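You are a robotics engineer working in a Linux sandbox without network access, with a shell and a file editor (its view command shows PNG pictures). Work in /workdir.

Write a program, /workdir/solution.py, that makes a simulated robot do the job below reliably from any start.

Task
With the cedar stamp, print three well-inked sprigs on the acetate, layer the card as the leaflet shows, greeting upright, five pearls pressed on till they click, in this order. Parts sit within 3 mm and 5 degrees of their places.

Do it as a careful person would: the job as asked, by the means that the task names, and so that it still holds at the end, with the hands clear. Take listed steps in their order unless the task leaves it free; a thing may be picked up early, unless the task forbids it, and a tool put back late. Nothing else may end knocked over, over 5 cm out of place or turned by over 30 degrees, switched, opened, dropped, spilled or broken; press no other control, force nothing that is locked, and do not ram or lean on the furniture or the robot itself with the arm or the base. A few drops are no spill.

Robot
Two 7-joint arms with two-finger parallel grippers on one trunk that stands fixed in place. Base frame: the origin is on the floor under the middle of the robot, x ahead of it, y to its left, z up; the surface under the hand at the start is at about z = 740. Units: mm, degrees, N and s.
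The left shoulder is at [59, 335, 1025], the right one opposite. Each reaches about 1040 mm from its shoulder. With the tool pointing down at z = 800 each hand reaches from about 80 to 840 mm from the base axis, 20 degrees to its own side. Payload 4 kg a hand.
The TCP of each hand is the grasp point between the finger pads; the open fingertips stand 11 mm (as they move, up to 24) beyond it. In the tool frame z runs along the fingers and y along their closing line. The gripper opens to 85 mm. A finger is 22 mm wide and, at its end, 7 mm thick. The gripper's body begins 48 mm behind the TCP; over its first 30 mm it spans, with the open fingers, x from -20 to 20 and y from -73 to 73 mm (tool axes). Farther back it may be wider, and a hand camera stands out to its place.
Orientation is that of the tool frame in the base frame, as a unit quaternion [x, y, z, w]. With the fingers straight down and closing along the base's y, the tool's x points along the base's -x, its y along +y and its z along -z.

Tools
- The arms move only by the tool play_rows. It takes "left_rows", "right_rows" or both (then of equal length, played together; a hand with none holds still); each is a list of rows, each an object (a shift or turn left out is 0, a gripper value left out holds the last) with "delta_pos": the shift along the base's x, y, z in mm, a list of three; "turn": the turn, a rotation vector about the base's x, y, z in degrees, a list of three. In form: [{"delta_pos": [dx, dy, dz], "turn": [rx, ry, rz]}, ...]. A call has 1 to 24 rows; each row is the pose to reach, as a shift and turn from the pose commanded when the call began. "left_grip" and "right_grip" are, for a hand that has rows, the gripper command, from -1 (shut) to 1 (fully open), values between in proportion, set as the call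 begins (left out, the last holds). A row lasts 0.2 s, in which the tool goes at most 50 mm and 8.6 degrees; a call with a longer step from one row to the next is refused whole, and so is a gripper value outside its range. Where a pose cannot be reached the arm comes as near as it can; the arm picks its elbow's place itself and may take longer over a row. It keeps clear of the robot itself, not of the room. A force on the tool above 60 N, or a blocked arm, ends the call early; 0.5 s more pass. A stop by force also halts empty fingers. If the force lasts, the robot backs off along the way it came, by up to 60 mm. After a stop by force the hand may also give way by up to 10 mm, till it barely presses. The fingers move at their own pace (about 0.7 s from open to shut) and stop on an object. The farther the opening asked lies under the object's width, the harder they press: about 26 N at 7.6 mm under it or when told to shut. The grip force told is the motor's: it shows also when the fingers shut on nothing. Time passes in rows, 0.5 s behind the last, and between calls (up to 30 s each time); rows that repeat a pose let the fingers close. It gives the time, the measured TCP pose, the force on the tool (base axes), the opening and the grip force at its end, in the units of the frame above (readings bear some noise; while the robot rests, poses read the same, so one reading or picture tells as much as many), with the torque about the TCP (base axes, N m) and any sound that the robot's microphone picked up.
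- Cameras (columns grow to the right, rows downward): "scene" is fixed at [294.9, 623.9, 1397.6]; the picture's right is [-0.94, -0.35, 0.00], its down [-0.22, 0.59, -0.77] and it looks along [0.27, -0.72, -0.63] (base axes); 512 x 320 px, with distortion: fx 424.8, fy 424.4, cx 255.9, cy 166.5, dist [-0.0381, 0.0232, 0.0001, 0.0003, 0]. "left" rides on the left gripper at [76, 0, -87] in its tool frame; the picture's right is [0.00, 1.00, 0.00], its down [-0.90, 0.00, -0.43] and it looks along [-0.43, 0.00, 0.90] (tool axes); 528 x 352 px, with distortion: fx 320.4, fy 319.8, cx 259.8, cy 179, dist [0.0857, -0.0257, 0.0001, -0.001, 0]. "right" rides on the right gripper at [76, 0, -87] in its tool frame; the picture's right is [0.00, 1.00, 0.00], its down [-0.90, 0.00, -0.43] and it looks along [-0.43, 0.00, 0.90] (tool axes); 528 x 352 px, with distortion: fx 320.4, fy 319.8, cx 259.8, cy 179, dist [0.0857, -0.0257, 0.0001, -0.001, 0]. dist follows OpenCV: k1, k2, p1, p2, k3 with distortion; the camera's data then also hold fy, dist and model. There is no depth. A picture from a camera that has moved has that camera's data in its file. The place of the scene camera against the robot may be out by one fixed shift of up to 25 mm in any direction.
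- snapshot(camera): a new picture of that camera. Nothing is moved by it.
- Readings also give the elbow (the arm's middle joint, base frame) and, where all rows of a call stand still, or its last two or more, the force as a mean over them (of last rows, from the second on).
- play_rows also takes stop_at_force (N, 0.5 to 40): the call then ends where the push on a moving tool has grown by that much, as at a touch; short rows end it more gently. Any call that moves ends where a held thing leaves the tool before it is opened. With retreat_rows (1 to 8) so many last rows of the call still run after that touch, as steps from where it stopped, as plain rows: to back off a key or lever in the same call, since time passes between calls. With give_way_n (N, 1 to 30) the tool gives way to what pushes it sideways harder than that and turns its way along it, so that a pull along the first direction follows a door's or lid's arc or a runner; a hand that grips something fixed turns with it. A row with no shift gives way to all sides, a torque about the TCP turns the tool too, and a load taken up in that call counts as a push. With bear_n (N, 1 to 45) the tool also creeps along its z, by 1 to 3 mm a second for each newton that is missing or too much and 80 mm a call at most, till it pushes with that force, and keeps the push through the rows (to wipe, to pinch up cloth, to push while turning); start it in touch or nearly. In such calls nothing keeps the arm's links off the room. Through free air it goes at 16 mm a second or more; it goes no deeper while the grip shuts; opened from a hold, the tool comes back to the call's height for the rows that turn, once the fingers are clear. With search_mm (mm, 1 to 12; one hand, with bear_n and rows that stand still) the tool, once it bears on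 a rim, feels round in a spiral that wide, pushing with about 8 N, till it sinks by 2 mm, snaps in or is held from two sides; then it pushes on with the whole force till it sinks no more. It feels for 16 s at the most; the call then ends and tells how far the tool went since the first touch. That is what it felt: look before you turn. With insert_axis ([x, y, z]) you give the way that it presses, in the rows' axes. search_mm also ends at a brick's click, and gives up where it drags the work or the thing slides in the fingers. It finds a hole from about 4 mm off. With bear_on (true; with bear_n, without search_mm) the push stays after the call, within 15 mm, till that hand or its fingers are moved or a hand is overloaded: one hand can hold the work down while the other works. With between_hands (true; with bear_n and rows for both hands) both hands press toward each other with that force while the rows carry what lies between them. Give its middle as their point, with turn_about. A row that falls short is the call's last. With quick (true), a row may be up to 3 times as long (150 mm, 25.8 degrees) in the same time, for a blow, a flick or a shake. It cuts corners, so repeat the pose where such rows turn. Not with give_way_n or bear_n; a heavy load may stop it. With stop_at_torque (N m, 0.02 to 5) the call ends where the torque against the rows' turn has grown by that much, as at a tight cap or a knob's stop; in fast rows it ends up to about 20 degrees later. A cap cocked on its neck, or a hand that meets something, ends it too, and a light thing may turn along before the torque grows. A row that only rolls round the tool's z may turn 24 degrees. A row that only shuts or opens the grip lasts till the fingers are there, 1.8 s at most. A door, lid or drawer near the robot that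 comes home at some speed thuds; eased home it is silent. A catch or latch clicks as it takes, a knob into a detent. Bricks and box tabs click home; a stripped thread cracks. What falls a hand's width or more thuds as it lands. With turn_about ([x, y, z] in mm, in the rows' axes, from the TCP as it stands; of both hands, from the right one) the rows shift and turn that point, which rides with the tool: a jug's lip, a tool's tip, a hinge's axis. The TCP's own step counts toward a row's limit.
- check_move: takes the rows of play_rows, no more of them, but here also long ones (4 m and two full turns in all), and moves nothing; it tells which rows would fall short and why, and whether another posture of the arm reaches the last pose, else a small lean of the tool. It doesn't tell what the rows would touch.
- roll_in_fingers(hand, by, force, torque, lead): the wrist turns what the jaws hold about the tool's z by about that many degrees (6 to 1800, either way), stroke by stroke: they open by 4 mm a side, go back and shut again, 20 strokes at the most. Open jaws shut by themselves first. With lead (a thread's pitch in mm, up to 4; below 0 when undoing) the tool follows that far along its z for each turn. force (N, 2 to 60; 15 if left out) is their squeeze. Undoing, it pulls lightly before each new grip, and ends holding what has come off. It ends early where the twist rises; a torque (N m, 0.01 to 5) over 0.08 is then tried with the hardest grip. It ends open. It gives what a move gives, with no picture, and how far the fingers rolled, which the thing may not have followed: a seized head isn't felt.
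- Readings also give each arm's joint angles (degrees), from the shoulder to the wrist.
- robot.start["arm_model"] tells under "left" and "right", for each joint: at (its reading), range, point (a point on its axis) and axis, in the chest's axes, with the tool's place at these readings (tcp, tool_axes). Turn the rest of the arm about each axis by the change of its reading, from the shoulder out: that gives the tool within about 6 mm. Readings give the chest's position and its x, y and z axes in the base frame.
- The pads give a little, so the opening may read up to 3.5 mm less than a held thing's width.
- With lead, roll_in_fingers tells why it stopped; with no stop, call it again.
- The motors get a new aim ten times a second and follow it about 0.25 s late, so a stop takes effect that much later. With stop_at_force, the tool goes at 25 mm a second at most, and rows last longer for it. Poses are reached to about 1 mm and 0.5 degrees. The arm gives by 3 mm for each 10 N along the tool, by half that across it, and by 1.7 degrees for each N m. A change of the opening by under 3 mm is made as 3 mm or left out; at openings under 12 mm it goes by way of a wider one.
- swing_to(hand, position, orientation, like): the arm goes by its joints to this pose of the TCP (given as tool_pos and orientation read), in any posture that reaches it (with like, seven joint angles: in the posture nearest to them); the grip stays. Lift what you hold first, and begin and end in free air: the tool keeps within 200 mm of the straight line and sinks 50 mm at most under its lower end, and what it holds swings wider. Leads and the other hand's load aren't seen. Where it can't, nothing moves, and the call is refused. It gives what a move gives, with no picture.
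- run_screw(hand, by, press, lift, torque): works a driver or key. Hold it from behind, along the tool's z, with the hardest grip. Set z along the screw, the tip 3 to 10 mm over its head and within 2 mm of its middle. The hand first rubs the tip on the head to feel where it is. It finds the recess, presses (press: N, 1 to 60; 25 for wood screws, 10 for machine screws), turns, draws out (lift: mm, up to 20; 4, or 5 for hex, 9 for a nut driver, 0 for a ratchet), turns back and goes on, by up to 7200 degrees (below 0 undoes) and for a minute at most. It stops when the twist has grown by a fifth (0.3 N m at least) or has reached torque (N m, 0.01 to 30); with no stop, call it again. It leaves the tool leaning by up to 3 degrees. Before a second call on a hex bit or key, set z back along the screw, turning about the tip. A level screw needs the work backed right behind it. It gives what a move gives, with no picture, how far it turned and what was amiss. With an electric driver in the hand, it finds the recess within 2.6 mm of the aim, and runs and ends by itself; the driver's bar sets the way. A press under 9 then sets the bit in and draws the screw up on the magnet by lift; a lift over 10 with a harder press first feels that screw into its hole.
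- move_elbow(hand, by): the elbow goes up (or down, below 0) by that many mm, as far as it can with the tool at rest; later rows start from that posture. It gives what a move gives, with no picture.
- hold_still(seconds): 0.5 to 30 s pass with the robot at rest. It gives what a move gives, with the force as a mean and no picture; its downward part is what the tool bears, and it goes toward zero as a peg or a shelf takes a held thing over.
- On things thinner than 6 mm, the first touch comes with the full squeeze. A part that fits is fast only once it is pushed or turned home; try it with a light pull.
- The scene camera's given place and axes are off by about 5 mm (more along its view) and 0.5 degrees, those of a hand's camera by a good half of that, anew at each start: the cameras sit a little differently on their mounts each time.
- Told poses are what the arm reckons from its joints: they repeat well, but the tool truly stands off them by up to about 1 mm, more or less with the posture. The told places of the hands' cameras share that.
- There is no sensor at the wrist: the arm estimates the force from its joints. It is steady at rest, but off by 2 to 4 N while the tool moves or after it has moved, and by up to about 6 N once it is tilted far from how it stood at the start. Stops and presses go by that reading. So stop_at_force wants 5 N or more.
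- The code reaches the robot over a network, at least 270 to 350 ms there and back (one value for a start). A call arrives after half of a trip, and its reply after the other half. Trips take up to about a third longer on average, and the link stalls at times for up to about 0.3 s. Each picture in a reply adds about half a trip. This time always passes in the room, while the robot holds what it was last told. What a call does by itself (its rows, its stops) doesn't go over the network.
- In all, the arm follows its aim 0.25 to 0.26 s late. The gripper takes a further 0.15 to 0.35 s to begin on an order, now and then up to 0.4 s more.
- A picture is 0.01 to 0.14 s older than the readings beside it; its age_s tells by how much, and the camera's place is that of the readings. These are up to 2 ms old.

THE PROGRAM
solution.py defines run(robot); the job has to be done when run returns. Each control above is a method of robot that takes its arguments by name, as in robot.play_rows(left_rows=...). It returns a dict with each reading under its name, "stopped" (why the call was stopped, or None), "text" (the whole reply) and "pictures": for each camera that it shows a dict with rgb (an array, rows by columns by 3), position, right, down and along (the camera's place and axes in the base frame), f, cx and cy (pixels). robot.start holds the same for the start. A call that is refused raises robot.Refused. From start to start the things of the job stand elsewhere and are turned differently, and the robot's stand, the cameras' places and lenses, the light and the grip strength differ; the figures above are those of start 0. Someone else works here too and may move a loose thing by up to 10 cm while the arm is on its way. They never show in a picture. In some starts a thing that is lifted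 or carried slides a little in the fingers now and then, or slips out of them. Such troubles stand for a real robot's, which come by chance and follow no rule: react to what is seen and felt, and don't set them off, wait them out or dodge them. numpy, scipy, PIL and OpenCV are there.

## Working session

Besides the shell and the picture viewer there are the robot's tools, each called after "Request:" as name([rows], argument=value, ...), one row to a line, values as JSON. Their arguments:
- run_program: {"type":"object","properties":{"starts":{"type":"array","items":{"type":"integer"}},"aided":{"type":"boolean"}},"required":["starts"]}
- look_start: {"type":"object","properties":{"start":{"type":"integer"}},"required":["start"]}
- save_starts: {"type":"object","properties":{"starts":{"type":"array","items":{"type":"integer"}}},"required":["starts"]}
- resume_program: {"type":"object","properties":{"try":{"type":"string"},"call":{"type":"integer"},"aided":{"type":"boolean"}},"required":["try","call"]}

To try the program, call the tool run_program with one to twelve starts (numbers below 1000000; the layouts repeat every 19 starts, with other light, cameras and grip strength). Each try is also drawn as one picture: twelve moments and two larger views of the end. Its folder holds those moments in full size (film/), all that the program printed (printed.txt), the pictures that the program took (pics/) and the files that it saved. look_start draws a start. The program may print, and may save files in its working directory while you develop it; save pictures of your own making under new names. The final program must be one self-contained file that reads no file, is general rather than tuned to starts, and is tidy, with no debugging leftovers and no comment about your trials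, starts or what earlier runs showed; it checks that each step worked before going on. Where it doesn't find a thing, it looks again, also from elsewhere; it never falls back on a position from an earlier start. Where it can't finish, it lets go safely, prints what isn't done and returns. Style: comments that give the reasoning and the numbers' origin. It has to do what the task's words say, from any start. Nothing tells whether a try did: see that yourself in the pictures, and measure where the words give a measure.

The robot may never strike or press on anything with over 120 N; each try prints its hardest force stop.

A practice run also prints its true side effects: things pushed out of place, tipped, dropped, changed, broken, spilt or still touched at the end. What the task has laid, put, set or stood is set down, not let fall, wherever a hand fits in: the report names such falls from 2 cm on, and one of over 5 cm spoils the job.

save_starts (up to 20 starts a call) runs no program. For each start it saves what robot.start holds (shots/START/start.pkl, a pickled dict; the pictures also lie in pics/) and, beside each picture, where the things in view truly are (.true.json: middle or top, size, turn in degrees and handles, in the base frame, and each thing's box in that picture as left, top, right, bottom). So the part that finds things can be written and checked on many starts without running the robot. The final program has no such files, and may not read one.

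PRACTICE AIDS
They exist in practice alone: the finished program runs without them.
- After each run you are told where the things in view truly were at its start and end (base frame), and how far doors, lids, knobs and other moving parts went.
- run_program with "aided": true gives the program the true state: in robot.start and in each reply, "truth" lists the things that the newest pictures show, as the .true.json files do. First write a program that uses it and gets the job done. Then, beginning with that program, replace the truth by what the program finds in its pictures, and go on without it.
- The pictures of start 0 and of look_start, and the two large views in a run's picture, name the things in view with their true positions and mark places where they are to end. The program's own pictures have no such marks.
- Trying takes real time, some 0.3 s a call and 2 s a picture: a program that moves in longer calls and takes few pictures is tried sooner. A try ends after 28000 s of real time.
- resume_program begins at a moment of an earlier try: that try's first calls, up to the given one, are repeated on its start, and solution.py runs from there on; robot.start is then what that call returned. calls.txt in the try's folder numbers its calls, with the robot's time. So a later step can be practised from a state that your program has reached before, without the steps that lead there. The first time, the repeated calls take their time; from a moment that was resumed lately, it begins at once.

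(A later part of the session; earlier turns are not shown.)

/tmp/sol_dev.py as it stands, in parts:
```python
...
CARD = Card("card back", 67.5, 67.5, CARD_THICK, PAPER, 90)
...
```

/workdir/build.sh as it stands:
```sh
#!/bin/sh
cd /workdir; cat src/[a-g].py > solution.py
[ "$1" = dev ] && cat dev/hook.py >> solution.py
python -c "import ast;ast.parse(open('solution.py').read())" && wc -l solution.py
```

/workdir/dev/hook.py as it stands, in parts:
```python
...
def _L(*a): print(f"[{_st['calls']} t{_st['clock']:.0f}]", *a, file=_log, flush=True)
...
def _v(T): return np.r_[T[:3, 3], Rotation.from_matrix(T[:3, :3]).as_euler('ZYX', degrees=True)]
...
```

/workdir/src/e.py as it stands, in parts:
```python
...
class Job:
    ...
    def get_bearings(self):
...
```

```bash
cd /workdir; cat > solution.py <<'E'
import numpy as np
def tr(o):
    for t in o.get('truth') or []:
        if 'acetate' in t['name']:
            return (t['centre'], t['yaw'], t['tilt'], t['foot_top_z'])
def run(robot):
    st = {'p': np.array(robot.start['left_tool_pos'])}
    def go(p, n=1, **k):
        d = np.array(p) - st['p']
        o = robot.play_rows(left_rows=[{'delta_pos': (d*(i+1)/n).tolist()} for i in range(n)], **k)
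        st['p'] = np.array(o['left_tool_pos']); return o
    x, y = 483.5, 109.5
    o = go([x, y, 765], 8, stop_at_force=6); print('touch', o['left_tool_pos'], o['left_contact_force'], o['left_grip_width'])
    go([x, y, 780], 2)
    for z in (775.5, 776.5, 777.5, 778.0):
      for g in (-0.664, -1):
        go([x, y, z], 2, left_grip=-0.24); go([x, y, z]); o = go([x, y, z], left_grip=g); z0 = o['left_tool_pos'][2]; f = o['left_finger_force']
        go([x, y, z + 12], 3); o = go([x, y, z + 35], 1); w = o['left_grip_width']
        t = tr(robot.snapshot(camera='left'))
        print(z, g, 'at', z0, 'f', f, 'w', w, 'hand', o['left_tool_pos'][2], t)
        go([x, y, z], 10); go([x, y, z], left_grip=-0.24)
E
```

```text
(no output)
```

Request:
resume_program(try="049_start58", call=243, aided=true)

```text
start 58: the program ran to its end; ended at 556 s after 66 calls; force stops 0; side effects: none; picture: runs/053_start58/film.png
truly, at the start (base frame, mm): cedar stamp middle [670.0, 165.0, 758.0], turned -90.0 degrees; framed acetate window middle [540.0, 110.0, 750.0], turned -90.0 degrees; red ribbon band middle [660.0, -290.0, 757.0], turned -90.0 degrees; green spacer band middle [738.0, -290.0, 757.0], turned -90.0 degrees; gold card frame middle [540.0, -290.0, 757.0], turned -90.0 degrees; cream greeting band middle [495.0, -90.0, 757.0], turned -90.0 degrees; white holly band middle [742.0, -90.0, 761.0], turned -90.0 degrees; large red pearl middle [740.0, 40.0, 754.0], turned -90.0 degrees; large red pearl middle [675.0, 40.0, 754.0], turned -90.0 degrees; large red pearl middle [740.0, 98.0, 754.0], turned -90.0 degrees; large red pearl middle [675.0, 98.0, 754.0], turned -90.0 degrees; large red pearl middle [699.0, 294.0, 748.0], turned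 -145.0 degrees; green ink pad middle [565.0, 290.0, 748.0], turned -90.0 degrees; music paper card back middle [620.0, -90.0, 764.0], turned -90.0 degrees; card project board middle [620.0, -90.0, 755.0], turned -90.0 degrees; red napkin middle [564.0, -545.0, 757.0], its own corners [[629.0, -448.0, 745.0], [587.0, -514.0, 740.0], [487.0, -640.0, 741.0], [609.0, -533.0, 778.0]], 28% lying open
truly, at the end (base frame, mm): cedar stamp middle [671.0, 164.0, 758.0], turned -90.0 degrees; framed acetate window middle [540.0, 111.0, 750.0], turned -89.0 degrees; red ribbon band middle [574.0, -91.0, 753.0], turned -90.0 degrees; green spacer band middle [672.0, -91.0, 753.0], turned -90.0 degrees; gold card frame middle [540.0, -290.0, 757.0], turned -90.0 degrees; cream greeting band middle [495.0, -90.0, 757.0], turned -90.0 degrees; white holly band middle [742.0, -90.0, 761.0], turned -90.0 degrees; large red pearl middle [740.0, 40.0, 754.0], turned -90.0 degrees; large red pearl middle [675.0, 40.0, 754.0], turned -90.0 degrees; large red pearl middle [740.0, 98.0, 754.0], turned -90.0 degrees; large red pearl middle [675.0, 98.0, 754.0], turned -90.0 degrees; large red pearl middle [699.0, 294.0, 748.0], turned -145.0 degrees; green ink pad middle [566.0, 290.0, 748.0], turned -90.0 degrees; music paper card back middle [620.0, -90.0, 764.0], turned -90.0 degrees; card project board middle [620.0, -90.0, 755.0], turned -90.0 degrees; red napkin middle [564.0, -545.0, 757.0], its own corners [[629.0, -448.0, 745.0], [587.0, -514.0, 740.0], [487.0, -640.0, 741.0], [609.0, -533.0, 778.0]], 28% lying open
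touch [483.6, 109.3, 770.3] [1.2, -1.0, 1.1] 32.0
775.5 -0.664 at 775.7 f 21.0 w 20.3 hand 810.8 ([541.0, 109.0, 785.0], -90.0, 0, [781.0, 790.0])
775.5 -1 at 776.0 f 26.8 w 20.3 hand 810.7 ([541.0, 110.0, 785.0], -90.0, 0, [780.0, 789.0])
776.5 -0.664 at 776.4 f 20.5 w 20.3 hand 811.8 ([541.0, 110.0, 786.0], -90.0, 0, [781.0, 790.0])
776.5 -1 at 776.5 f 27.2 w 20.3 hand 811.7 ([541.0, 111.0, 785.0], -90.0, 0, [781.0, 790.0])
777.5 -0.664 at 779.3 f 0.1 w 14.4 hand 811.7 ([540.0, 110.0, 750.0], -90.0, 0, [746.0, 755.0])
777.5 -1 at 778.9 f 21.9 w 0.0 hand 813.1 ([541.0, 110.0, 750.0], -90.0, 0, [746.0, 755.0])
778.0 -0.664 at 779.1 f 0.0 w 14.0 hand 814.2 ([541.0, 111.0, 750.0], -89.0, 0, [746.0, 755.0])
778.0 -1 at 778.9 f 21.8 w 0.0 hand 813.1 ([540.0, 111.0, 750.0], -90.0, 0, [746.0, 755.0])
```

```bash
cd /workdir; ./build.sh; awk 'length>120' src/*.py; python dev/unused.py; grep -n -i -E "trial|start [0-9]|earlier run|debug|todo|open\(|import os|pickle" solution.py; rm -rf src_v054; cp -r src src_v054
```

```text
1747 solution.py
outline {'eye'}
undefined set()
```

Request:
run_program(starts=[100,101,102,103,104,105,106,107,108,109,110,111])

```text
start 100: the program ran to its end; ended at 102 s after 38 calls; force stops 0; side effects: none; picture: runs/054_start100/film.png
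truly, at the start (base frame, mm): cedar stamp middle [670.0, 315.0, 758.0], turned -90.0 degrees; framed acetate window middle [540.0, 260.0, 750.0], turned -90.0 degrees; red ribbon band middle [660.0, -140.0, 757.0], turned -90.0 degrees; green spacer band middle [738.0, -140.0, 757.0], turned -90.0 degrees; gold card frame middle [540.0, -140.0, 757.0], turned -90.0 degrees; cream greeting band middle [495.0, 60.0, 757.0], turned -90.0 degrees; white holly band middle [742.0, 60.0, 761.0], turned -90.0 degrees; large red pearl middle [740.0, 190.0, 754.0], turned -90.0 degrees; large red pearl middle [675.0, 190.0, 754.0], turned -90.0 degrees; large red pearl middle [740.0, 248.0, 754.0], turned -90.0 degrees; large red pearl middle [675.0, 248.0, 754.0], turned -90.0 degrees; large red pearl middle [740.0, 306.0, 754.0], turned -90.0 degrees; green ink pad middle [565.0, 440.0, 748.0], turned -90.0 degrees; music paper card back middle [620.0, 60.0, 764.0], turned -90.0 degrees; card project board middle [620.0, 60.0, 755.0], turned -90.0 degrees
truly, at the end (base frame, mm): cedar stamp middle [670.0, 315.0, 758.0], turned -90.0 degrees; framed acetate window middle [540.0, 260.0, 750.0], turned -90.0 degrees; red ribbon band middle [660.0, -140.0, 757.0], turned -90.0 degrees; green spacer band middle [738.0, -140.0, 757.0], turned -90.0 degrees; gold card frame middle [540.0, -140.0, 757.0], turned -90.0 degrees; cream greeting band middle [495.0, 60.0, 757.0], turned -90.0 degrees; white holly band middle [742.0, 60.0, 761.0], turned -90.0 degrees; large red pearl middle [740.0, 190.0, 754.0], turned -90.0 degrees; large red pearl middle [675.0, 190.0, 754.0], turned -90.0 degrees; large red pearl middle [740.0, 248.0, 754.0], turned -90.0 degrees; large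 red pearl middle [675.0, 248.0, 754.0], turned -90.0 degrees; large red pearl middle [740.0, 306.0, 754.0], turned -90.0 degrees; red napkin middle [564.0, -395.0, 757.0], its own corners [[630.0, -298.0, 745.0], [587.0, -364.0, 740.0], [487.0, -490.0, 741.0], [609.0, -383.0, 778.0]], 28% lying open; green ink pad middle [565.0, 440.0, 748.0], turned -90.0 degrees; folded cream t-shirt middle [773.0, -393.0, 771.0], turned -89.0 degrees; folded cream t-shirt middle [767.0, -388.0, 750.0], turned -91.0 degrees
the card is not where it was seen; not done: the sprigs, the green band, the red band, the acetate window, the gold frame, the holly band, the greeting band, the pearls

start 101: the program ran to its end; ended at 847 s after 456 calls; force stops 0; side effects: none; picture: runs/054_start101/film.png
truly, at the start (base frame, mm): cedar stamp middle [670.0, 265.0, 758.0], turned -90.0 degrees; framed acetate window middle [540.0, 210.0, 750.0], turned -90.0 degrees; red ribbon band middle [660.0, -190.0, 757.0], turned -90.0 degrees; green spacer band middle [738.0, -190.0, 757.0], turned -90.0 degrees; gold card frame middle [540.0, -190.0, 757.0], turned -90.0 degrees; cream greeting band middle [495.0, 10.0, 757.0], turned -90.0 degrees; white holly band middle [742.0, 10.0, 761.0], turned -90.0 degrees; large red pearl middle [740.0, 140.0, 754.0], turned -90.0 degrees; large red pearl middle [675.0, 140.0, 754.0], turned -90.0 degrees; large red pearl middle [740.0, 198.0, 754.0], turned -90.0 degrees; large red pearl middle [675.0, 198.0, 754.0], turned -90.0 degrees; large red pearl middle [740.0, 256.0, 754.0], turned -90.0 degrees; green ink pad middle [565.0, 390.0, 748.0], turned -90.0 degrees; music paper card back middle [620.0, 10.0,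 764.0], turned -90.0 degrees; card project board middle [620.0, 10.0, 755.0], turned -90.0 degrees
truly, at the end (base frame, mm): cedar stamp middle [670.0, 264.0, 758.0], turned -90.0 degrees; framed acetate window middle [620.0, 9.0, 760.0], turned -90.0 degrees; red ribbon band middle [574.0, 9.0, 753.0], turned -90.0 degrees; green spacer band middle [674.0, 9.0, 753.0], turned -90.0 degrees; gold card frame middle [620.0, 9.0, 767.0], turned -90.0 degrees; cream greeting band middle [566.0, 9.0, 771.0], turned -90.0 degrees; white holly band middle [677.0, 9.0, 775.0], turned -90.0 degrees; large red pearl middle [565.0, 65.0, 782.0], turned -114.0 degrees; large red pearl middle [677.0, -47.0, 782.0], turned 17.0 degrees; large red pearl middle [565.0, -47.0, 782.0], turned 105.0 degrees; large red pearl middle [677.0, 9.0, 781.0], turned 45.0 degrees; large red pearl middle [677.0, 65.0, 782.0], turned 90.0 degrees; music paper card back middle [621.0, 9.0, 764.0], turned -90.0 degrees; card project board middle [620.0, 10.0, 755.0], turned -90.0 degrees; green ink pad middle [567.0, 392.0, 748.0], turned -90.0 degrees; card leaflet middle [924.0, -6.0, 873.0], turned -91.0 degrees
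done: the sprigs
done: the green band
done: the red band
done: the acetate window
done: the gold frame
done: the holly band
done: the greeting band
done: the pearls

start 102: the program ran to its end; ended at 917 s after 492 calls; force stops 0; side effects: none; picture: runs/054_start102/film.png
truly, at the start (base frame, mm): cedar stamp middle [670.0, 165.0, 758.0], turned -90.0 degrees; framed acetate window middle [540.0, 110.0, 750.0], turned -90.0 degrees; red ribbon band middle [660.0, -290.0, 757.0], turned -90.0 degrees; green spacer band middle [738.0, -290.0, 757.0], turned -90.0 degrees; gold card frame middle [540.0, -290.0, 757.0], turned -90.0 degrees; cream greeting band middle [495.0, -90.0, 757.0], turned -90.0 degrees; white holly band middle [742.0, -90.0, 761.0], turned -90.0 degrees; large red pearl middle [740.0, 40.0, 754.0], turned -90.0 degrees; large red pearl middle [675.0, 40.0, 754.0], turned -90.0 degrees; large red pearl middle [740.0, 98.0, 754.0], turned -90.0 degrees; large red pearl middle [675.0, 98.0, 754.0], turned -90.0 degrees; large red pearl middle [740.0, 156.0, 754.0], turned -90.0 degrees; green ink pad middle [565.0, 290.0, 748.0], turned -90.0 degrees; music paper card back middle [620.0, -90.0, 764.0], turned -90.0 degrees; card project board middle [620.0, -90.0, 755.0], turned -90.0 degrees
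truly, at the end (base frame, mm): cedar stamp middle [670.0, 167.0, 758.0], turned -90.0 degrees; framed acetate window middle [622.0, -90.0, 760.0], turned -90.0 degrees; red ribbon band middle [575.0, -90.0, 753.0], turned -90.0 degrees; green spacer band middle [674.0, -90.0, 753.0], turned -90.0 degrees; gold card frame middle [621.0, -90.0, 767.0], turned -90.0 degrees; cream greeting band middle [566.0, -90.0, 771.0], turned -90.0 degrees; white holly band middle [678.0, -90.0, 775.0], turned -90.0 degrees; large red pearl middle [565.0, -34.0, 782.0], turned -106.0 degrees; large red pearl middle [677.0, -146.0, 782.0], turned -15.0 degrees; large red pearl middle [565.0, -146.0, 782.0], turned -61.0 degrees; large red pearl middle [678.0, -90.0, 781.0], turned 0.0 degrees; large red pearl middle [677.0, -34.0, 782.0], turned -101.0 degrees; music paper card back middle [621.0, -90.0, 764.0], turned -90.0 degrees; card project board middle [620.0, -90.0, 755.0], turned -90.0 degrees; green ink pad middle [566.0, 291.0, 748.0], turned -90.0 degrees; card leaflet middle [921.0, -16.0, 873.0], turned -91.0 degrees
done: the sprigs
done: the green band
the red band slipped out of the fingers
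done: the red band
done: the acetate window
done: the gold frame
done: the holly band
done: the greeting band
done: the pearls

start 103: the program ran to its end; ended at 862 s after 444 calls; force stops 0; side effects: none; picture: runs/054_start103/film.png
truly, at the start (base frame, mm): cedar stamp middle [670.0, 265.0, 758.0], turned -90.0 degrees; framed acetate window middle [540.0, 210.0, 750.0], turned -90.0 degrees; red ribbon band middle [660.0, -190.0, 757.0], turned -90.0 degrees; green spacer band middle [738.0, -190.0, 757.0], turned -90.0 degrees; gold card frame middle [540.0, -190.0, 757.0], turned -90.0 degrees; cream greeting band middle [495.0, 10.0, 757.0], turned -90.0 degrees; white holly band middle [742.0, 10.0, 761.0], turned -90.0 degrees; large red pearl middle [740.0, 140.0, 754.0], turned -90.0 degrees; large red pearl middle [675.0, 140.0, 754.0], turned -90.0 degrees; large red pearl middle [740.0, 198.0, 754.0], turned -90.0 degrees; large red pearl middle [675.0, 198.0, 754.0], turned -90.0 degrees; large red pearl middle [693.0, 395.0, 748.0], turned 14.0 degrees; green ink pad middle [565.0, 390.0, 748.0], turned -90.0 degrees; music paper card back middle [620.0, 10.0, 764.0], turned -90.0 degrees; card project board middle [620.0, 10.0, 755.0], turned -90.0 degrees
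truly, at the end (base frame, mm): cedar stamp middle [670.0, 265.0, 758.0], turned -90.0 degrees; framed acetate window middle [621.0, 9.0, 760.0], turned -90.0 degrees; red ribbon band middle [575.0, 9.0, 753.0], turned -90.0 degrees; green spacer band middle [674.0, 10.0, 753.0], turned -90.0 degrees; gold card frame middle [621.0, 9.0, 767.0], turned -90.0 degrees; cream greeting band middle [566.0, 10.0, 771.0], turned -90.0 degrees; white holly band middle [678.0, 9.0, 775.0], turned -90.0 degrees; large red pearl middle [565.0, 65.0, 782.0], turned -119.0 degrees; large red pearl middle [677.0, -47.0, 782.0], turned 60.0 degrees; large red pearl middle [565.0, -47.0, 782.0], turned 90.0 degrees; large red pearl middle [678.0, 9.0, 781.0], turned -1.0 degrees; large red pearl middle [677.0, 65.0, 782.0], turned 151.0 degrees; music paper card back middle [621.0, 9.0, 764.0], turned -90.0 degrees; card project board middle [621.0, 10.0, 755.0], turned -90.0 degrees; green ink pad middle [558.0, 388.0, 748.0], turned -90.0 degrees; card leaflet middle [912.0, -37.0, 873.0], turned -90.0 degrees
done: the sprigs
done: the green band
done: the red band
done: the acetate window
done: the gold frame
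done: the holly band
done: the greeting band
done: the pearls

start 104: the program ran to its end; ended at 914 s after 488 calls; force stops 0; side effects: none; picture: runs/054_start104/film.png
truly, at the start (base frame, mm): cedar stamp middle [670.0, 165.0, 758.0], turned -90.0 degrees; framed acetate window middle [540.0, 110.0, 750.0], turned -90.0 degrees; red ribbon band middle [660.0, -290.0, 757.0], turned -90.0 degrees; green spacer band middle [738.0, -290.0, 757.0], turned -90.0 degrees; gold card frame middle [540.0, -290.0, 757.0], turned -90.0 degrees; cream greeting band middle [495.0, -90.0, 757.0], turned -90.0 degrees; white holly band middle [742.0, -90.0, 761.0], turned -90.0 degrees; large red pearl middle [740.0, 40.0, 754.0], turned -90.0 degrees; large red pearl middle [675.0, 40.0, 754.0], turned -90.0 degrees; large red pearl middle [665.0, 290.0, 748.0], turned 66.0 degrees; large red pearl middle [675.0, 98.0, 754.0], turned -90.0 degrees; large red pearl middle [740.0, 156.0, 754.0], turned -90.0 degrees; music paper card back middle [620.0, -90.0, 764.0], turned -90.0 degrees; card project board middle [620.0, -90.0, 755.0], turned -90.0 degrees; green ink pad middle [565.0, 290.0, 748.0], turned -90.0 degrees; card leaflet middle [916.0, -109.0, 873.0], turned -90.0 degrees
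truly, at the end (base frame, mm): cedar stamp middle [670.0, 164.0, 758.0], turned -90.0 degrees; framed acetate window middle [622.0, -91.0, 760.0], turned -90.0 degrees; red ribbon band middle [575.0, -91.0, 753.0], turned -89.0 degrees; green spacer band middle [674.0, -91.0, 753.0], turned -90.0 degrees; gold card frame middle [620.0, -91.0, 767.0], turned -90.0 degrees; cream greeting band middle [566.0, -92.0, 771.0], turned -90.0 degrees; white holly band middle [678.0, -90.0, 775.0], turned -90.0 degrees; large red pearl middle [565.0, -35.0, 782.0], turned -105.0 degrees; large red pearl middle [677.0, -147.0, 782.0], turned -16.0 degrees; large red pearl middle [677.0, -35.0, 782.0], turned -144.0 degrees; large red pearl middle [678.0, -90.0, 781.0], turned 1.0 degrees; large red pearl middle [565.0, -147.0, 782.0], turned -45.0 degrees; music paper card back middle [621.0, -91.0, 764.0], turned -90.0 degrees; card project board middle [620.0, -90.0, 755.0], turned -90.0 degrees; green ink pad middle [562.0, 291.0, 748.0], turned -90.0 degrees; card leaflet middle [916.0, -109.0, 873.0], turned -90.0 degrees
done: the sprigs
done: the green band
the red band slipped out of the fingers
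done: the red band
done: the acetate window
done: the gold frame
done: the holly band
done: the greeting band
done: the pearls

start 105: the program ran to its end; ended at 843 s after 461 calls; force stops 0; side effects: none; picture: runs/054_start105/film.png
truly, at the start (base frame, mm): cedar stamp middle [670.0, 215.0, 758.0], turned -90.0 degrees; framed acetate window middle [540.0, 160.0, 750.0], turned -90.0 degrees; red ribbon band middle [660.0, -240.0, 757.0], turned -90.0 degrees; green spacer band middle [738.0, -240.0, 757.0], turned -90.0 degrees; gold card frame middle [540.0, -240.0, 757.0], turned -90.0 degrees; cream greeting band middle [495.0, -40.0, 757.0], turned -90.0 degrees; white holly band middle [742.0, -40.0, 761.0], turned -90.0 degrees; large red pearl middle [740.0, 90.0, 754.0], turned -90.0 degrees; large red pearl middle [675.0, 90.0, 754.0], turned -90.0 degrees; large red pearl middle [740.0, 148.0, 754.0], turned -90.0 degrees; large red pearl middle [675.0, 148.0, 754.0], turned -90.0 degrees; large red pearl middle [740.0, 206.0, 754.0], turned -90.0 degrees; green ink pad middle [565.0, 340.0, 748.0], turned -90.0 degrees; music paper card back middle [620.0, -40.0, 764.0], turned -90.0 degrees; card project board middle [620.0, -40.0, 755.0], turned -90.0 degrees
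truly, at the end (base frame, mm): cedar stamp middle [670.0, 214.0, 758.0], turned -90.0 degrees; framed acetate window middle [622.0, -41.0, 760.0], turned -90.0 degrees; red ribbon band middle [575.0, -41.0, 753.0], turned -90.0 degrees; green spacer band middle [674.0, -40.0, 753.0], turned -90.0 degrees; gold card frame middle [621.0, -40.0, 767.0], turned -90.0 degrees; cream greeting band middle [566.0, -41.0, 771.0], turned -90.0 degrees; white holly band middle [678.0, -40.0, 775.0], turned -90.0 degrees; large red pearl middle [565.0, 16.0, 782.0], turned -135.0 degrees; large red pearl middle [677.0, -96.0, 782.0], turned -15.0 degrees; large red pearl middle [565.0, -96.0, 782.0], turned -25.0 degrees; large red pearl middle [678.0, -40.0, 781.0], turned 60.0 degrees; large red pearl middle [677.0, 16.0, 782.0], turned -90.0 degrees; music paper card back middle [621.0, -40.0, 764.0], turned -90.0 degrees; card project board middle [620.0, -40.0, 755.0], turned -90.0 degrees; green ink pad middle [564.0, 338.0, 748.0], turned -90.0 degrees; card leaflet middle [925.0, -135.0, 873.0], turned -88.0 degrees
done: the sprigs
done: the green band
done: the red band
done: the acetate window
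done: the gold frame
done: the holly band
done: the greeting band
done: the pearls

start 106: the program ran to its end; ended at 1064 s after 549 calls; force stops 0; side effects: none; picture: runs/054_start106/film.png
truly, at the start (base frame, mm): cedar stamp middle [670.0, 265.0, 758.0], turned -90.0 degrees; framed acetate window middle [540.0, 210.0, 750.0], turned -90.0 degrees; red ribbon band middle [660.0, -190.0, 757.0], turned -90.0 degrees; green spacer band middle [738.0, -190.0, 757.0], turned -90.0 degrees; gold card frame middle [540.0, -190.0, 757.0], turned -90.0 degrees; cream greeting band middle [495.0, 10.0, 757.0], turned -90.0 degrees; white holly band middle [742.0, 10.0, 761.0], turned -90.0 degrees; large red pearl middle [740.0, 140.0, 754.0], turned -90.0 degrees; large red pearl middle [675.0, 140.0, 754.0], turned -90.0 degrees; large red pearl middle [740.0, 198.0, 754.0], turned -90.0 degrees; large red pearl middle [675.0, 198.0, 754.0], turned -90.0 degrees; large red pearl middle [740.0, 256.0, 754.0], turned -90.0 degrees; green ink pad middle [565.0, 390.0, 748.0], turned -90.0 degrees; music paper card back middle [620.0, 10.0, 764.0], turned -90.0 degrees; card project board middle [620.0, 10.0, 755.0], turned -90.0 degrees; red napkin middle [564.0, -445.0, 757.0], its own corners [[629.0, -348.0, 745.0], [587.0, -414.0, 740.0], [487.0, -540.0, 741.0], [609.0, -433.0, 778.0]], 28% lying open
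truly, at the end (base frame, mm): cedar stamp middle [670.0, 264.0, 758.0], turned -90.0 degrees; framed acetate window middle [622.0, 9.0, 760.0], turned -90.0 degrees; red ribbon band middle [575.0, 9.0, 753.0], turned -90.0 degrees; green spacer band middle [674.0, 9.0, 753.0], turned -90.0 degrees; gold card frame middle [621.0, 9.0, 767.0], turned -90.0 degrees; cream greeting band middle [566.0, 9.0, 771.0], turned -90.0 degrees; white holly band middle [678.0, 9.0, 775.0], turned -90.0 degrees; large red pearl middle [565.0, 65.0, 782.0], turned -123.0 degrees; large red pearl middle [677.0, -47.0, 782.0], turned 17.0 degrees; large red pearl middle [565.0, -47.0, 782.0], turned 105.0 degrees; large red pearl middle [678.0, 9.0, 781.0], turned -3.0 degrees; large red pearl middle [677.0, 65.0, 782.0], turned 61.0 degrees; music paper card back middle [621.0, 9.0, 764.0], turned -90.0 degrees; card project board middle [621.0, 10.0, 755.0], turned -90.0 degrees; green ink pad middle [564.0, 393.0, 748.0], turned -91.0 degrees; card leaflet middle [914.0, 71.0, 873.0], turned -89.0 degrees
done: the sprigs
done: the green band
done: the red band
done: the acetate window
done: the gold frame
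done: the holly band
done: the greeting band
done: the pearls

start 107: the program ran to its end; ended at 900 s after 457 calls; force stops 0; side effects: none; picture: runs/054_start107/film.png
truly, at the start (base frame, mm): cedar stamp middle [670.0, 265.0, 758.0], turned -90.0 degrees; framed acetate window middle [540.0, 210.0, 750.0], turned -90.0 degrees; red ribbon band middle [660.0, -190.0, 757.0], turned -90.0 degrees; green spacer band middle [738.0, -190.0, 757.0], turned -90.0 degrees; gold card frame middle [540.0, -190.0, 757.0], turned -90.0 degrees; cream greeting band middle [495.0, 10.0, 757.0], turned -90.0 degrees; white holly band middle [690.0, -90.0, 752.0], turned -1.0 degrees; large red pearl middle [740.0, 140.0, 754.0], turned -90.0 degrees; large red pearl middle [675.0, 140.0, 754.0], turned -90.0 degrees; large red pearl middle [740.0, 198.0, 754.0], turned -90.0 degrees; large red pearl middle [806.0, 350.0, 748.0], turned 162.0 degrees; large red pearl middle [740.0, 256.0, 754.0], turned -90.0 degrees; music paper card back middle [620.0, 10.0, 764.0], turned -90.0 degrees; card project board middle [620.0, 10.0, 755.0], turned -90.0 degrees; green ink pad middle [565.0, 390.0, 748.0], turned -90.0 degrees; red napkin middle [564.0, -445.0, 757.0], its own corners [[629.0, -348.0, 745.0], [587.0, -414.0, 740.0], [487.0, -540.0, 741.0], [609.0, -433.0, 778.0]], 28% lying open
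truly, at the end (base frame, mm): cedar stamp middle [670.0, 265.0, 758.0], turned -90.0 degrees; framed acetate window middle [622.0, 9.0, 760.0], turned -90.0 degrees; red ribbon band middle [575.0, 9.0, 753.0], turned -90.0 degrees; green spacer band middle [674.0, 8.0, 753.0], turned -90.0 degrees; gold card frame middle [621.0, 9.0, 767.0], turned -90.0 degrees; cream greeting band middle [566.0, 9.0, 771.0], turned -90.0 degrees; white holly band middle [678.0, 9.0, 775.0], turned -90.0 degrees; large red pearl middle [565.0, -47.0, 782.0], turned -68.0 degrees; large red pearl middle [677.0, -47.0, 782.0], turned 17.0 degrees; large red pearl middle [678.0, 9.0, 781.0], turned -1.0 degrees; large red pearl middle [565.0, 65.0, 782.0], turned 102.0 degrees; large red pearl middle [677.0, 65.0, 782.0], turned 111.0 degrees; music paper card back middle [621.0, 9.0, 764.0], turned -90.0 degrees; card project board middle [620.0, 10.0, 755.0], turned -90.0 degrees; green ink pad middle [566.0, 390.0, 748.0], turned -91.0 degrees; card leaflet middle [921.0, -49.0, 873.0], turned -93.0 degrees
done: the sprigs
done: the green band
done: the red band
done: the acetate window
done: the gold frame
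done: the holly band
done: the greeting band
done: the pearls

start 108: the program ran to its end; ended at 851 s after 452 calls; force stops 0; side effects: none; picture: runs/054_start108/film.png
truly, at the start (base frame, mm): cedar stamp middle [670.0, 215.0, 758.0], turned -90.0 degrees; framed acetate window middle [540.0, 160.0, 750.0], turned -90.0 degrees; red ribbon band middle [660.0, -240.0, 757.0], turned -90.0 degrees; green spacer band middle [738.0, -240.0, 757.0], turned -90.0 degrees; gold card frame middle [540.0, -240.0, 757.0], turned -90.0 degrees; cream greeting band middle [495.0, -40.0, 757.0], turned -90.0 degrees; white holly band middle [742.0, -40.0, 761.0], turned -90.0 degrees; large red pearl middle [740.0, 90.0, 754.0], turned -90.0 degrees; large red pearl middle [675.0, 90.0, 754.0], turned -90.0 degrees; large red pearl middle [740.0, 148.0, 754.0], turned -90.0 degrees; large red pearl middle [675.0, 148.0, 754.0], turned -90.0 degrees; large red pearl middle [703.0, 302.0, 748.0], turned 35.0 degrees; green ink pad middle [565.0, 340.0, 748.0], turned -90.0 degrees; music paper card back middle [620.0, -40.0, 764.0], turned -90.0 degrees; card project board middle [620.0, -40.0, 755.0], turned -90.0 degrees
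truly, at the end (base frame, mm): cedar stamp middle [670.0, 214.0, 758.0], turned -89.0 degrees; framed acetate window middle [622.0, -41.0, 760.0], turned -90.0 degrees; red ribbon band middle [575.0, -41.0, 753.0], turned -90.0 degrees; green spacer band middle [673.0, -41.0, 753.0], turned -90.0 degrees; gold card frame middle [621.0, -41.0, 767.0], turned -90.0 degrees; cream greeting band middle [566.0, -42.0, 771.0], turned -90.0 degrees; white holly band middle [678.0, -41.0, 775.0], turned -90.0 degrees; large red pearl middle [565.0, 15.0, 782.0], turned -119.0 degrees; large red pearl middle [677.0, -97.0, 782.0], turned 15.0 degrees; large red pearl middle [565.0, -97.0, 782.0], turned -45.0 degrees; large red pearl middle [678.0, -41.0, 781.0], turned 0.0 degrees; large red pearl middle [677.0, 15.0, 782.0], turned 170.0 degrees; music paper card back middle [621.0, -41.0, 764.0], turned -90.0 degrees; card project board middle [620.0, -40.0, 755.0], turned -90.0 degrees; green ink pad middle [566.0, 340.0, 748.0], turned -91.0 degrees; card leaflet middle [918.0, -32.0, 873.0], turned -92.0 degrees
done: the sprigs
done: the green band
done: the red band
done: the acetate window
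done: the gold frame
done: the holly band
done: the greeting band
done: the pearls

start 109: the program ran to its end; ended at 987 s after 544 calls; force stops 0; side effects: none; picture: runs/054_start109/film.png
truly, at the start (base frame, mm): cedar stamp middle [670.0, 315.0, 758.0], turned -90.0 degrees; framed acetate window middle [540.0, 260.0, 750.0], turned -90.0 degrees; red ribbon band middle [660.0, -140.0, 757.0], turned -90.0 degrees; green spacer band middle [738.0, -140.0, 757.0], turned -90.0 degrees; gold card frame middle [540.0, -140.0, 757.0], turned -90.0 degrees; cream greeting band middle [495.0, 60.0, 757.0], turned -90.0 degrees; white holly band middle [742.0, 60.0, 761.0], turned -90.0 degrees; large red pearl middle [740.0, 190.0, 754.0], turned -90.0 degrees; large red pearl middle [675.0, 190.0, 754.0], turned -90.0 degrees; large red pearl middle [740.0, 248.0, 754.0], turned -90.0 degrees; large red pearl middle [675.0, 248.0, 754.0], turned -90.0 degrees; large red pearl middle [740.0, 306.0, 754.0], turned -90.0 degrees; green ink pad middle [565.0, 440.0, 748.0], turned -90.0 degrees; music paper card back middle [620.0, 60.0, 764.0], turned -90.0 degrees; card project board middle [620.0, 60.0, 755.0], turned -90.0 degrees; red napkin middle [564.0, -395.0, 757.0], its own corners [[630.0, -298.0, 745.0], [587.0, -364.0, 740.0], [487.0, -490.0, 741.0], [609.0, -383.0, 778.0]], 28% lying open
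truly, at the end (base frame, mm): cedar stamp middle [671.0, 314.0, 758.0], turned -90.0 degrees; framed acetate window middle [621.0, 59.0, 760.0], turned -90.0 degrees; red ribbon band middle [574.0, 59.0, 753.0], turned -90.0 degrees; green spacer band middle [673.0, 58.0, 753.0], turned -90.0 degrees; gold card frame middle [620.0, 58.0, 767.0], turned -90.0 degrees; cream greeting band middle [565.0, 59.0, 771.0], turned -90.0 degrees; white holly band middle [676.0, 59.0, 775.0], turned -90.0 degrees; large red pearl middle [565.0, 115.0, 782.0], turned 17.0 degrees; large red pearl middle [676.0, 3.0, 782.0], turned -91.0 degrees; large red pearl middle [564.0, 3.0, 782.0], turned -45.0 degrees; large red pearl middle [676.0, 59.0, 781.0], turned -149.0 degrees; large red pearl middle [677.0, 115.0, 782.0], turned 26.0 degrees; music paper card back middle [621.0, 59.0, 764.0], turned -90.0 degrees; card project board middle [620.0, 60.0, 755.0], turned -90.0 degrees; green ink pad middle [562.0, 441.0, 748.0], turned -91.0 degrees; card leaflet middle [918.0, 74.0, 873.0], turned -91.0 degrees
done: the sprigs
done: the green band
done: the red band
done: the acetate window
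the gold frame slipped out of the fingers
done: the gold frame
done: the holly band
done: the greeting band
done: the pearls

start 110: the program ran to its end; ended at 784 s after 433 calls; force stops 0; side effects: none; picture: runs/054_start110/film.png
truly, at the start (base frame, mm): cedar stamp middle [670.0, 215.0, 758.0], turned -90.0 degrees; framed acetate window middle [540.0, 160.0, 750.0], turned -90.0 degrees; red ribbon band middle [660.0, -240.0, 757.0], turned -90.0 degrees; green spacer band middle [738.0, -240.0, 757.0], turned -90.0 degrees; gold card frame middle [540.0, -240.0, 757.0], turned -90.0 degrees; cream greeting band middle [495.0, -40.0, 757.0], turned -90.0 degrees; white holly band middle [730.0, -2.0, 761.0], turned -98.0 degrees; large red pearl middle [740.0, 90.0, 754.0], turned -90.0 degrees; large red pearl middle [675.0, 90.0, 754.0], turned -90.0 degrees; large red pearl middle [740.0, 148.0, 754.0], turned -90.0 degrees; large red pearl middle [675.0, 148.0, 754.0], turned -90.0 degrees; large red pearl middle [740.0, 206.0, 754.0], turned -90.0 degrees; green ink pad middle [565.0, 340.0, 748.0], turned -90.0 degrees; music paper card back middle [620.0, -40.0, 764.0], turned -90.0 degrees; card project board middle [620.0, -40.0, 755.0], turned -90.0 degrees
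truly, at the end (base frame, mm): cedar stamp middle [635.0, 227.0, 758.0], turned -93.0 degrees; framed acetate window middle [621.0, -40.0, 760.0], turned -90.0 degrees; red ribbon band middle [574.0, -41.0, 753.0], turned -90.0 degrees; green spacer band middle [673.0, -40.0, 753.0], turned -90.0 degrees; gold card frame middle [620.0, -40.0, 767.0], turned -90.0 degrees; cream greeting band middle [565.0, -41.0, 771.0], turned -90.0 degrees; white holly band middle [677.0, -40.0, 775.0], turned -90.0 degrees; large red pearl middle [564.0, 15.0, 782.0], turned -115.0 degrees; large red pearl middle [677.0, -96.0, 782.0], turned 1.0 degrees; large red pearl middle [565.0, -97.0, 782.0], turned -30.0 degrees; large red pearl middle [677.0, -40.0, 781.0], turned -134.0 degrees; large red pearl middle [676.0, 16.0, 782.0], turned -74.0 degrees; music paper card back middle [621.0, -41.0, 764.0], turned -90.0 degrees; card project board middle [620.0, -40.0, 755.0], turned -90.0 degrees; green ink pad middle [566.0, 342.0, 748.0], turned -90.0 degrees; card leaflet middle [918.0, -17.0, 873.0], turned -89.0 degrees
done: the sprigs
done: the green band
done: the red band
done: the acetate window
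done: the gold frame
done: the holly band
done: the greeting band
done: the pearls

start 111: the program ran to its end; ended at 784 s after 430 calls; force stops 0; side effects: none; picture: runs/054_start111/film.png
truly, at the start (base frame, mm): cedar stamp middle [670.0, 215.0, 758.0], turned -90.0 degrees; framed acetate window middle [540.0, 160.0, 750.0], turned -90.0 degrees; red ribbon band middle [660.0, -240.0, 757.0], turned -90.0 degrees; green spacer band middle [738.0, -240.0, 757.0], turned -90.0 degrees; gold card frame middle [540.0, -240.0, 757.0], turned -90.0 degrees; cream greeting band middle [495.0, -40.0, 757.0], turned -90.0 degrees; white holly band middle [742.0, -40.0, 761.0], turned -90.0 degrees; large red pearl middle [740.0, 90.0, 754.0], turned -90.0 degrees; large red pearl middle [675.0, 90.0, 754.0], turned -90.0 degrees; large red pearl middle [740.0, 148.0, 754.0], turned -90.0 degrees; large red pearl middle [675.0, 148.0, 754.0], turned -90.0 degrees; large red pearl middle [740.0, 206.0, 754.0], turned -90.0 degrees; music paper card back middle [620.0, -40.0, 764.0], turned -90.0 degrees; card project board middle [620.0, -40.0, 755.0], turned -90.0 degrees; green ink pad middle [565.0, 340.0, 748.0], turned -90.0 degrees; card leaflet middle [920.0, -54.0, 873.0], turned -90.0 degrees
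truly, at the end (base frame, mm): cedar stamp middle [671.0, 215.0, 758.0], turned -90.0 degrees; framed acetate window middle [622.0, -40.0, 760.0], turned -90.0 degrees; red ribbon band middle [575.0, -40.0, 753.0], turned -90.0 degrees; green spacer band middle [674.0, -40.0, 753.0], turned -90.0 degrees; gold card frame middle [621.0, -40.0, 767.0], turned -90.0 degrees; cream greeting band middle [566.0, -40.0, 771.0], turned -90.0 degrees; white holly band middle [678.0, -41.0, 775.0], turned -90.0 degrees; large red pearl middle [565.0, 16.0, 782.0], turned -109.0 degrees; large red pearl middle [677.0, -96.0, 782.0], turned -16.0 degrees; large red pearl middle [565.0, -96.0, 782.0], turned -30.0 degrees; large red pearl middle [678.0, -41.0, 781.0], turned 61.0 degrees; large red pearl middle [677.0, 16.0, 782.0], turned -74.0 degrees; music paper card back middle [621.0, -40.0, 764.0], turned -90.0 degrees; card project board middle [620.0, -40.0, 755.0], turned -90.0 degrees; green ink pad middle [562.0, 341.0, 748.0], turned -90.0 degrees; card leaflet middle [920.0, -54.0, 873.0], turned -90.0 degrees
done: the sprigs
done: the green band
done: the red band
done: the acetate window
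done: the gold frame
done: the holly band
done: the greeting band
done: the pearls
```

```bash
cd /workdir; ls runs/054_start100 runs/054_start100/pics; cat runs/054_start100/calls.txt | tail -30
```

```text
runs/054_start100:
calls.txt
film
film.png
pics
printed.txt
solution.py

runs/054_start100/pics:
000_left.json
000_left.png
000_right.json
000_right.png
000_scene.json
000_scene.png
006_left.json
006_left.png
008_left.json
008_left.png
013_right.json
013_right.png
015_right.json
015_right.png
018_right.json
018_right.png
020_right.json
020_right.png
023_right.json
023_right.png
025_right.json
025_right.png
037_left.json
037_left.png
040_left.json
040_left.png
042_left.json
042_left.png
045_left.json
045_left.png
9 31.8 s snapshot
10 35.6 s play_rows
11 35.9 s snapshot
12 40.1 s play_rows
13 40.4 s snapshot
14 44.2 s play_rows
15 44.6 s snapshot
16 48.2 s play_rows
17 48.6 s snapshot
18 52.4 s play_rows
19 52.7 s snapshot
20 55.8 s play_rows
21 57.6 s play_rows
22 61.9 s play_rows
23 64.1 s play_rows
24 68.7 s play_rows
25 73.9 s play_rows
26 75.2 s play_rows
27 75.6 s snapshot
28 79.2 s play_rows
29 79.5 s snapshot
30 83.1 s play_rows
31 83.5 s snapshot
32 86.5 s play_rows
33 86.8 s snapshot
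34 89.9 s play_rows
35 91.2 s play_rows
36 96.4 s play_rows
37 97.9 s play_rows
38 101.5 s play_rows
```

View /workdir/runs/054_start100/film.png

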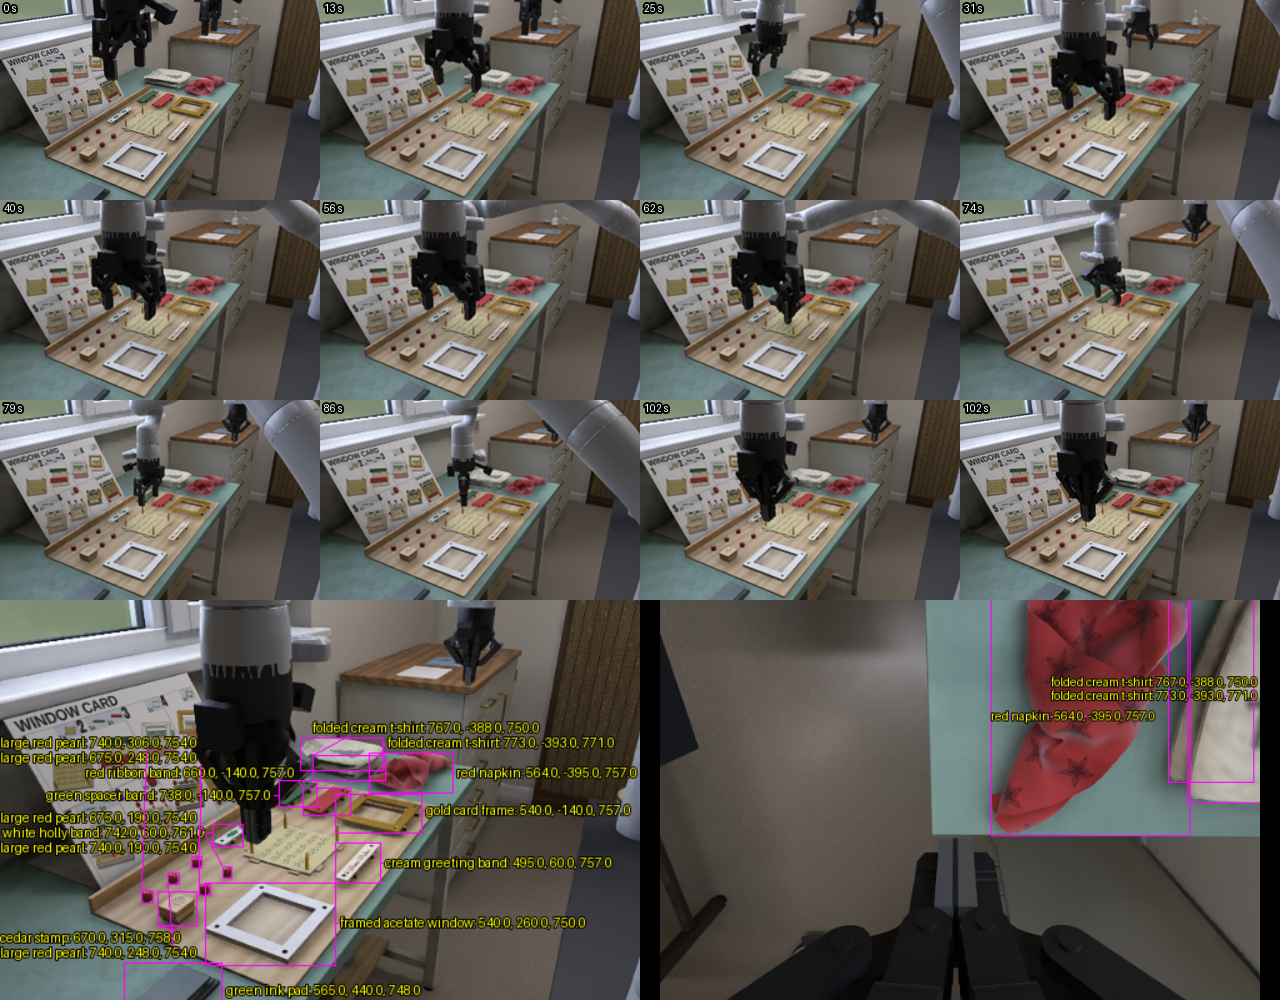

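```bash
cd /workdir; ./build.sh dev; cat >> solution.py <<'E'

def _run(robot):
    J = Job(robot)
    try: J.get_bearings()
    except Trouble as e: print(e)
_rec = recognise
def recognise(p, th, *a):
    for f in _rec(p, th, *a):
        if th.shape is CARD: _L('card fit', _v(f.frame), f.match, f.seen)
        yield f
E
grep -h calibrate_on_card runs/049*/dev.log | cut -c1-150 | head -30
```

```text
1851 solution.py
[23 t52] calibrate_on_card right err [ 2.05 -1.54  0.12 -0.21  0.06  0.02] card [619.49 -40.36 750.1   -0.08   0.     0.  ] wood [157.21 138.5  113.87
[37 t86] calibrate_on_card left err [-0.68 -0.32  1.46 -0.01 -0.24 -0.16] card [619.71 -40.63 751.2    0.05   0.     0.  ] wood [136.3  124.59 102.13]
[23 t53] calibrate_on_card right err [ 0.81 -0.52  0.79 -0.19 -0.11 -0.04] card [619.99   9.94 750.8   -0.24   0.     0.  ] wood [150.41 139.91 119.27
[37 t87] calibrate_on_card left err [ 0.08  1.93  1.07 -0.02 -0.2  -0.13] card [620.29   9.46 751.2   -0.19   0.     0.  ] wood [181.17 165.   137.51]
[23 t50] calibrate_on_card right err [-1.08  0.87 -1.15 -0.15 -0.12 -0.03] card [619.95   9.37 750.1   -0.05   0.     0.  ] wood [164.86 148.34 122.55
[37 t82] calibrate_on_card left err [-0.4   2.93 -2.39 -0.07 -0.    0.02] card [619.69   9.85 750.2   -0.27   0.     0.  ] wood [148.95 136.63 113.7 ]
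[23 t50] calibrate_on_card right err [-0.28 -3.86  0.84 -0.15  0.02  0.03] card [619.66 -40.29 750.9    0.11   0.     0.  ] wood [157.08 139.76 114.16
[37 t83] calibrate_on_card left err [-0.9   0.59  0.57 -0.09 -0.04 -0.1 ] card [619.77 -40.16 751.1    0.02   0.     0.  ] wood [156.   132.32 107.33]
[23 t59] calibrate_on_card right err [-1.17  3.1   2.04 -0.06  0.11  0.08] card [620.23  59.78 750.8   -0.16   0.     0.  ] wood [162.59 145.21 119.49
[37 t91] calibrate_on_card left err [ 0.97 -0.46 -1.09 -0.27  0.11  0.03] card [620.44  60.64 750.1   -0.19   0.     0.  ] wood [165.35 146.05 118.51]
[23 t47] calibrate_on_card right err [ 0.06 -0.86 -4.43  0.01 -0.03 -0.03] card [619.84 -40.63 750.8   -0.02   0.     0.  ] wood [158.04 142.57 119.  
[37 t77] calibrate_on_card left err [ 2.93  1.99 -4.78 -0.13  0.06 -0.07] card [620.2  -39.93 750.8   -0.12   0.     0.  ] wood [136.96 120.55  98.05]
[23 t50] calibrate_on_card right err [ 0.94 -0.49 -0.92 -0.07  0.1  -0.04] card [619.77 -40.31 750.8   -0.11   0.     0.  ] wood [131.27 117.89  99.22
[37 t84] calibrate_on_card left err [ 0.27  1.71 -2.58 -0.19  0.01 -0.02] card [620.02 -40.03 751.    -0.07   0.     0.  ] wood [145.05 127.39 105.17]
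[23 t52] calibrate_on_card right err [-1.87 -2.22 -2.5  -0.02  0.15  0.09] card [619.94 -90.37 750.8    0.04   0.     0.  ] wood [148.88 133.31 111.62
[37 t82] calibrate_on_card left err [ 0.91 -0.51 -2.7   0.08  0.12  0.03] card [620.22 -89.73 750.2   -0.04   0.     0.  ] wood [142.48 123.01 103.83]
[23 t49] calibrate_on_card right err [ 0.5  -0.86 -5.39 -0.34 -0.02  0.03] card [619.55  59.68 751.    -0.     0.     0.  ] wood [160.7  146.26 122.98
[37 t83] calibrate_on_card left err [ 1.3  -1.27 -0.32 -0.15  0.09  0.03] card [621.02  59.66 750.8    0.05   0.     0.  ] wood [157.32 137.51 111.48]
[23 t51] calibrate_on_card right err [-1.27  1.02  1.91 -0.   -0.13 -0.03] card [620.25 -90.52 751.     0.04   0.     0.  ] wood [163.11 150.73 129.2 
[37 t83] calibrate_on_card left err [ 0.7  -2.62 -0.53 -0.1  -0.06 -0.07] card [619.59 -89.81 749.5    0.27   0.     0.  ] wood [137.98 125.2  106.1 ]
[23 t49] calibrate_on_card right err [-0.56 -0.52 -3.77  0.04 -0.12 -0.  ] card [619.64 -90.02 750.5   -0.36   0.     0.  ] wood [157.47 144.22 118.78
[37 t82] calibrate_on_card left err [ 2.8   0.05  4.32  0.1   0.03 -0.07] card [620.02 -90.46 751.     0.     0.     0.  ] wood [168.77 149.03 121.75]
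[23 t62] calibrate_on_card right err [ 0.54 -1.16  4.05 -0.18 -0.29 -0.2 ] card [620.16  59.89 750.9   -0.03   0.     0.  ] wood [143.   132.76 113.31
[37 t94] calibrate_on_card left err [ 0.66 -1.17 -3.2   0.05  0.09  0.04] card [620.54  59.55 750.9    0.27   0.     0.  ] wood [164.24 146.92 121.07]
```

Request:
run_program(starts=[100], aided=true)

```text
start 100: the program ran to its end; ended at 93 s after 36 calls; force stops 0; side effects: kc back is still touched; picture: runs/055_start100/film.png
truly, at the start (base frame, mm): cedar stamp middle [670.0, 315.0, 758.0], turned -90.0 degrees; framed acetate window middle [540.0, 260.0, 750.0], turned -90.0 degrees; red ribbon band middle [660.0, -140.0, 757.0], turned -90.0 degrees; green spacer band middle [738.0, -140.0, 757.0], turned -90.0 degrees; gold card frame middle [540.0, -140.0, 757.0], turned -90.0 degrees; cream greeting band middle [495.0, 60.0, 757.0], turned -90.0 degrees; white holly band middle [742.0, 60.0, 761.0], turned -90.0 degrees; large red pearl middle [740.0, 190.0, 754.0], turned -90.0 degrees; large red pearl middle [675.0, 190.0, 754.0], turned -90.0 degrees; large red pearl middle [740.0, 248.0, 754.0], turned -90.0 degrees; large red pearl middle [675.0, 248.0, 754.0], turned -90.0 degrees; large red pearl middle [740.0, 306.0, 754.0], turned -90.0 degrees; green ink pad middle [565.0, 440.0, 748.0], turned -90.0 degrees; music paper card back middle [620.0, 60.0, 764.0], turned -90.0 degrees; card project board middle [620.0, 60.0, 755.0], turned -90.0 degrees
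truly, at the end (base frame, mm): cedar stamp middle [670.0, 315.0, 758.0], turned -90.0 degrees; framed acetate window middle [540.0, 260.0, 750.0], turned -90.0 degrees; red ribbon band middle [660.0, -140.0, 757.0], turned -90.0 degrees; gold card frame middle [540.0, -140.0, 757.0], turned -90.0 degrees; cream greeting band middle [495.0, 60.0, 757.0], turned -90.0 degrees; white holly band middle [742.0, 60.0, 761.0], turned -90.0 degrees; large red pearl middle [740.0, 190.0, 754.0], turned -90.0 degrees; large red pearl middle [675.0, 190.0, 754.0], turned -90.0 degrees; large red pearl middle [740.0, 248.0, 754.0], turned -90.0 degrees; large red pearl middle [675.0, 248.0, 754.0], turned -90.0 degrees; large red pearl middle [740.0, 306.0, 754.0], turned -90.0 degrees; music paper card back middle [620.0, 60.0, 764.0], turned -90.0 degrees; card project board middle [620.0, 60.0, 755.0], turned -90.0 degrees; red napkin middle [564.0, -395.0, 757.0], its own corners [[630.0, -298.0, 745.0], [587.0, -364.0, 740.0], [487.0, -490.0, 741.0], [609.0, -383.0, 778.0]], 28% lying open; card leaflet middle [923.0, 112.0, 873.0], turned -89.0 degrees; green ink pad middle [565.0, 440.0, 748.0], turned -90.0 degrees
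the card is not where it was seen
```

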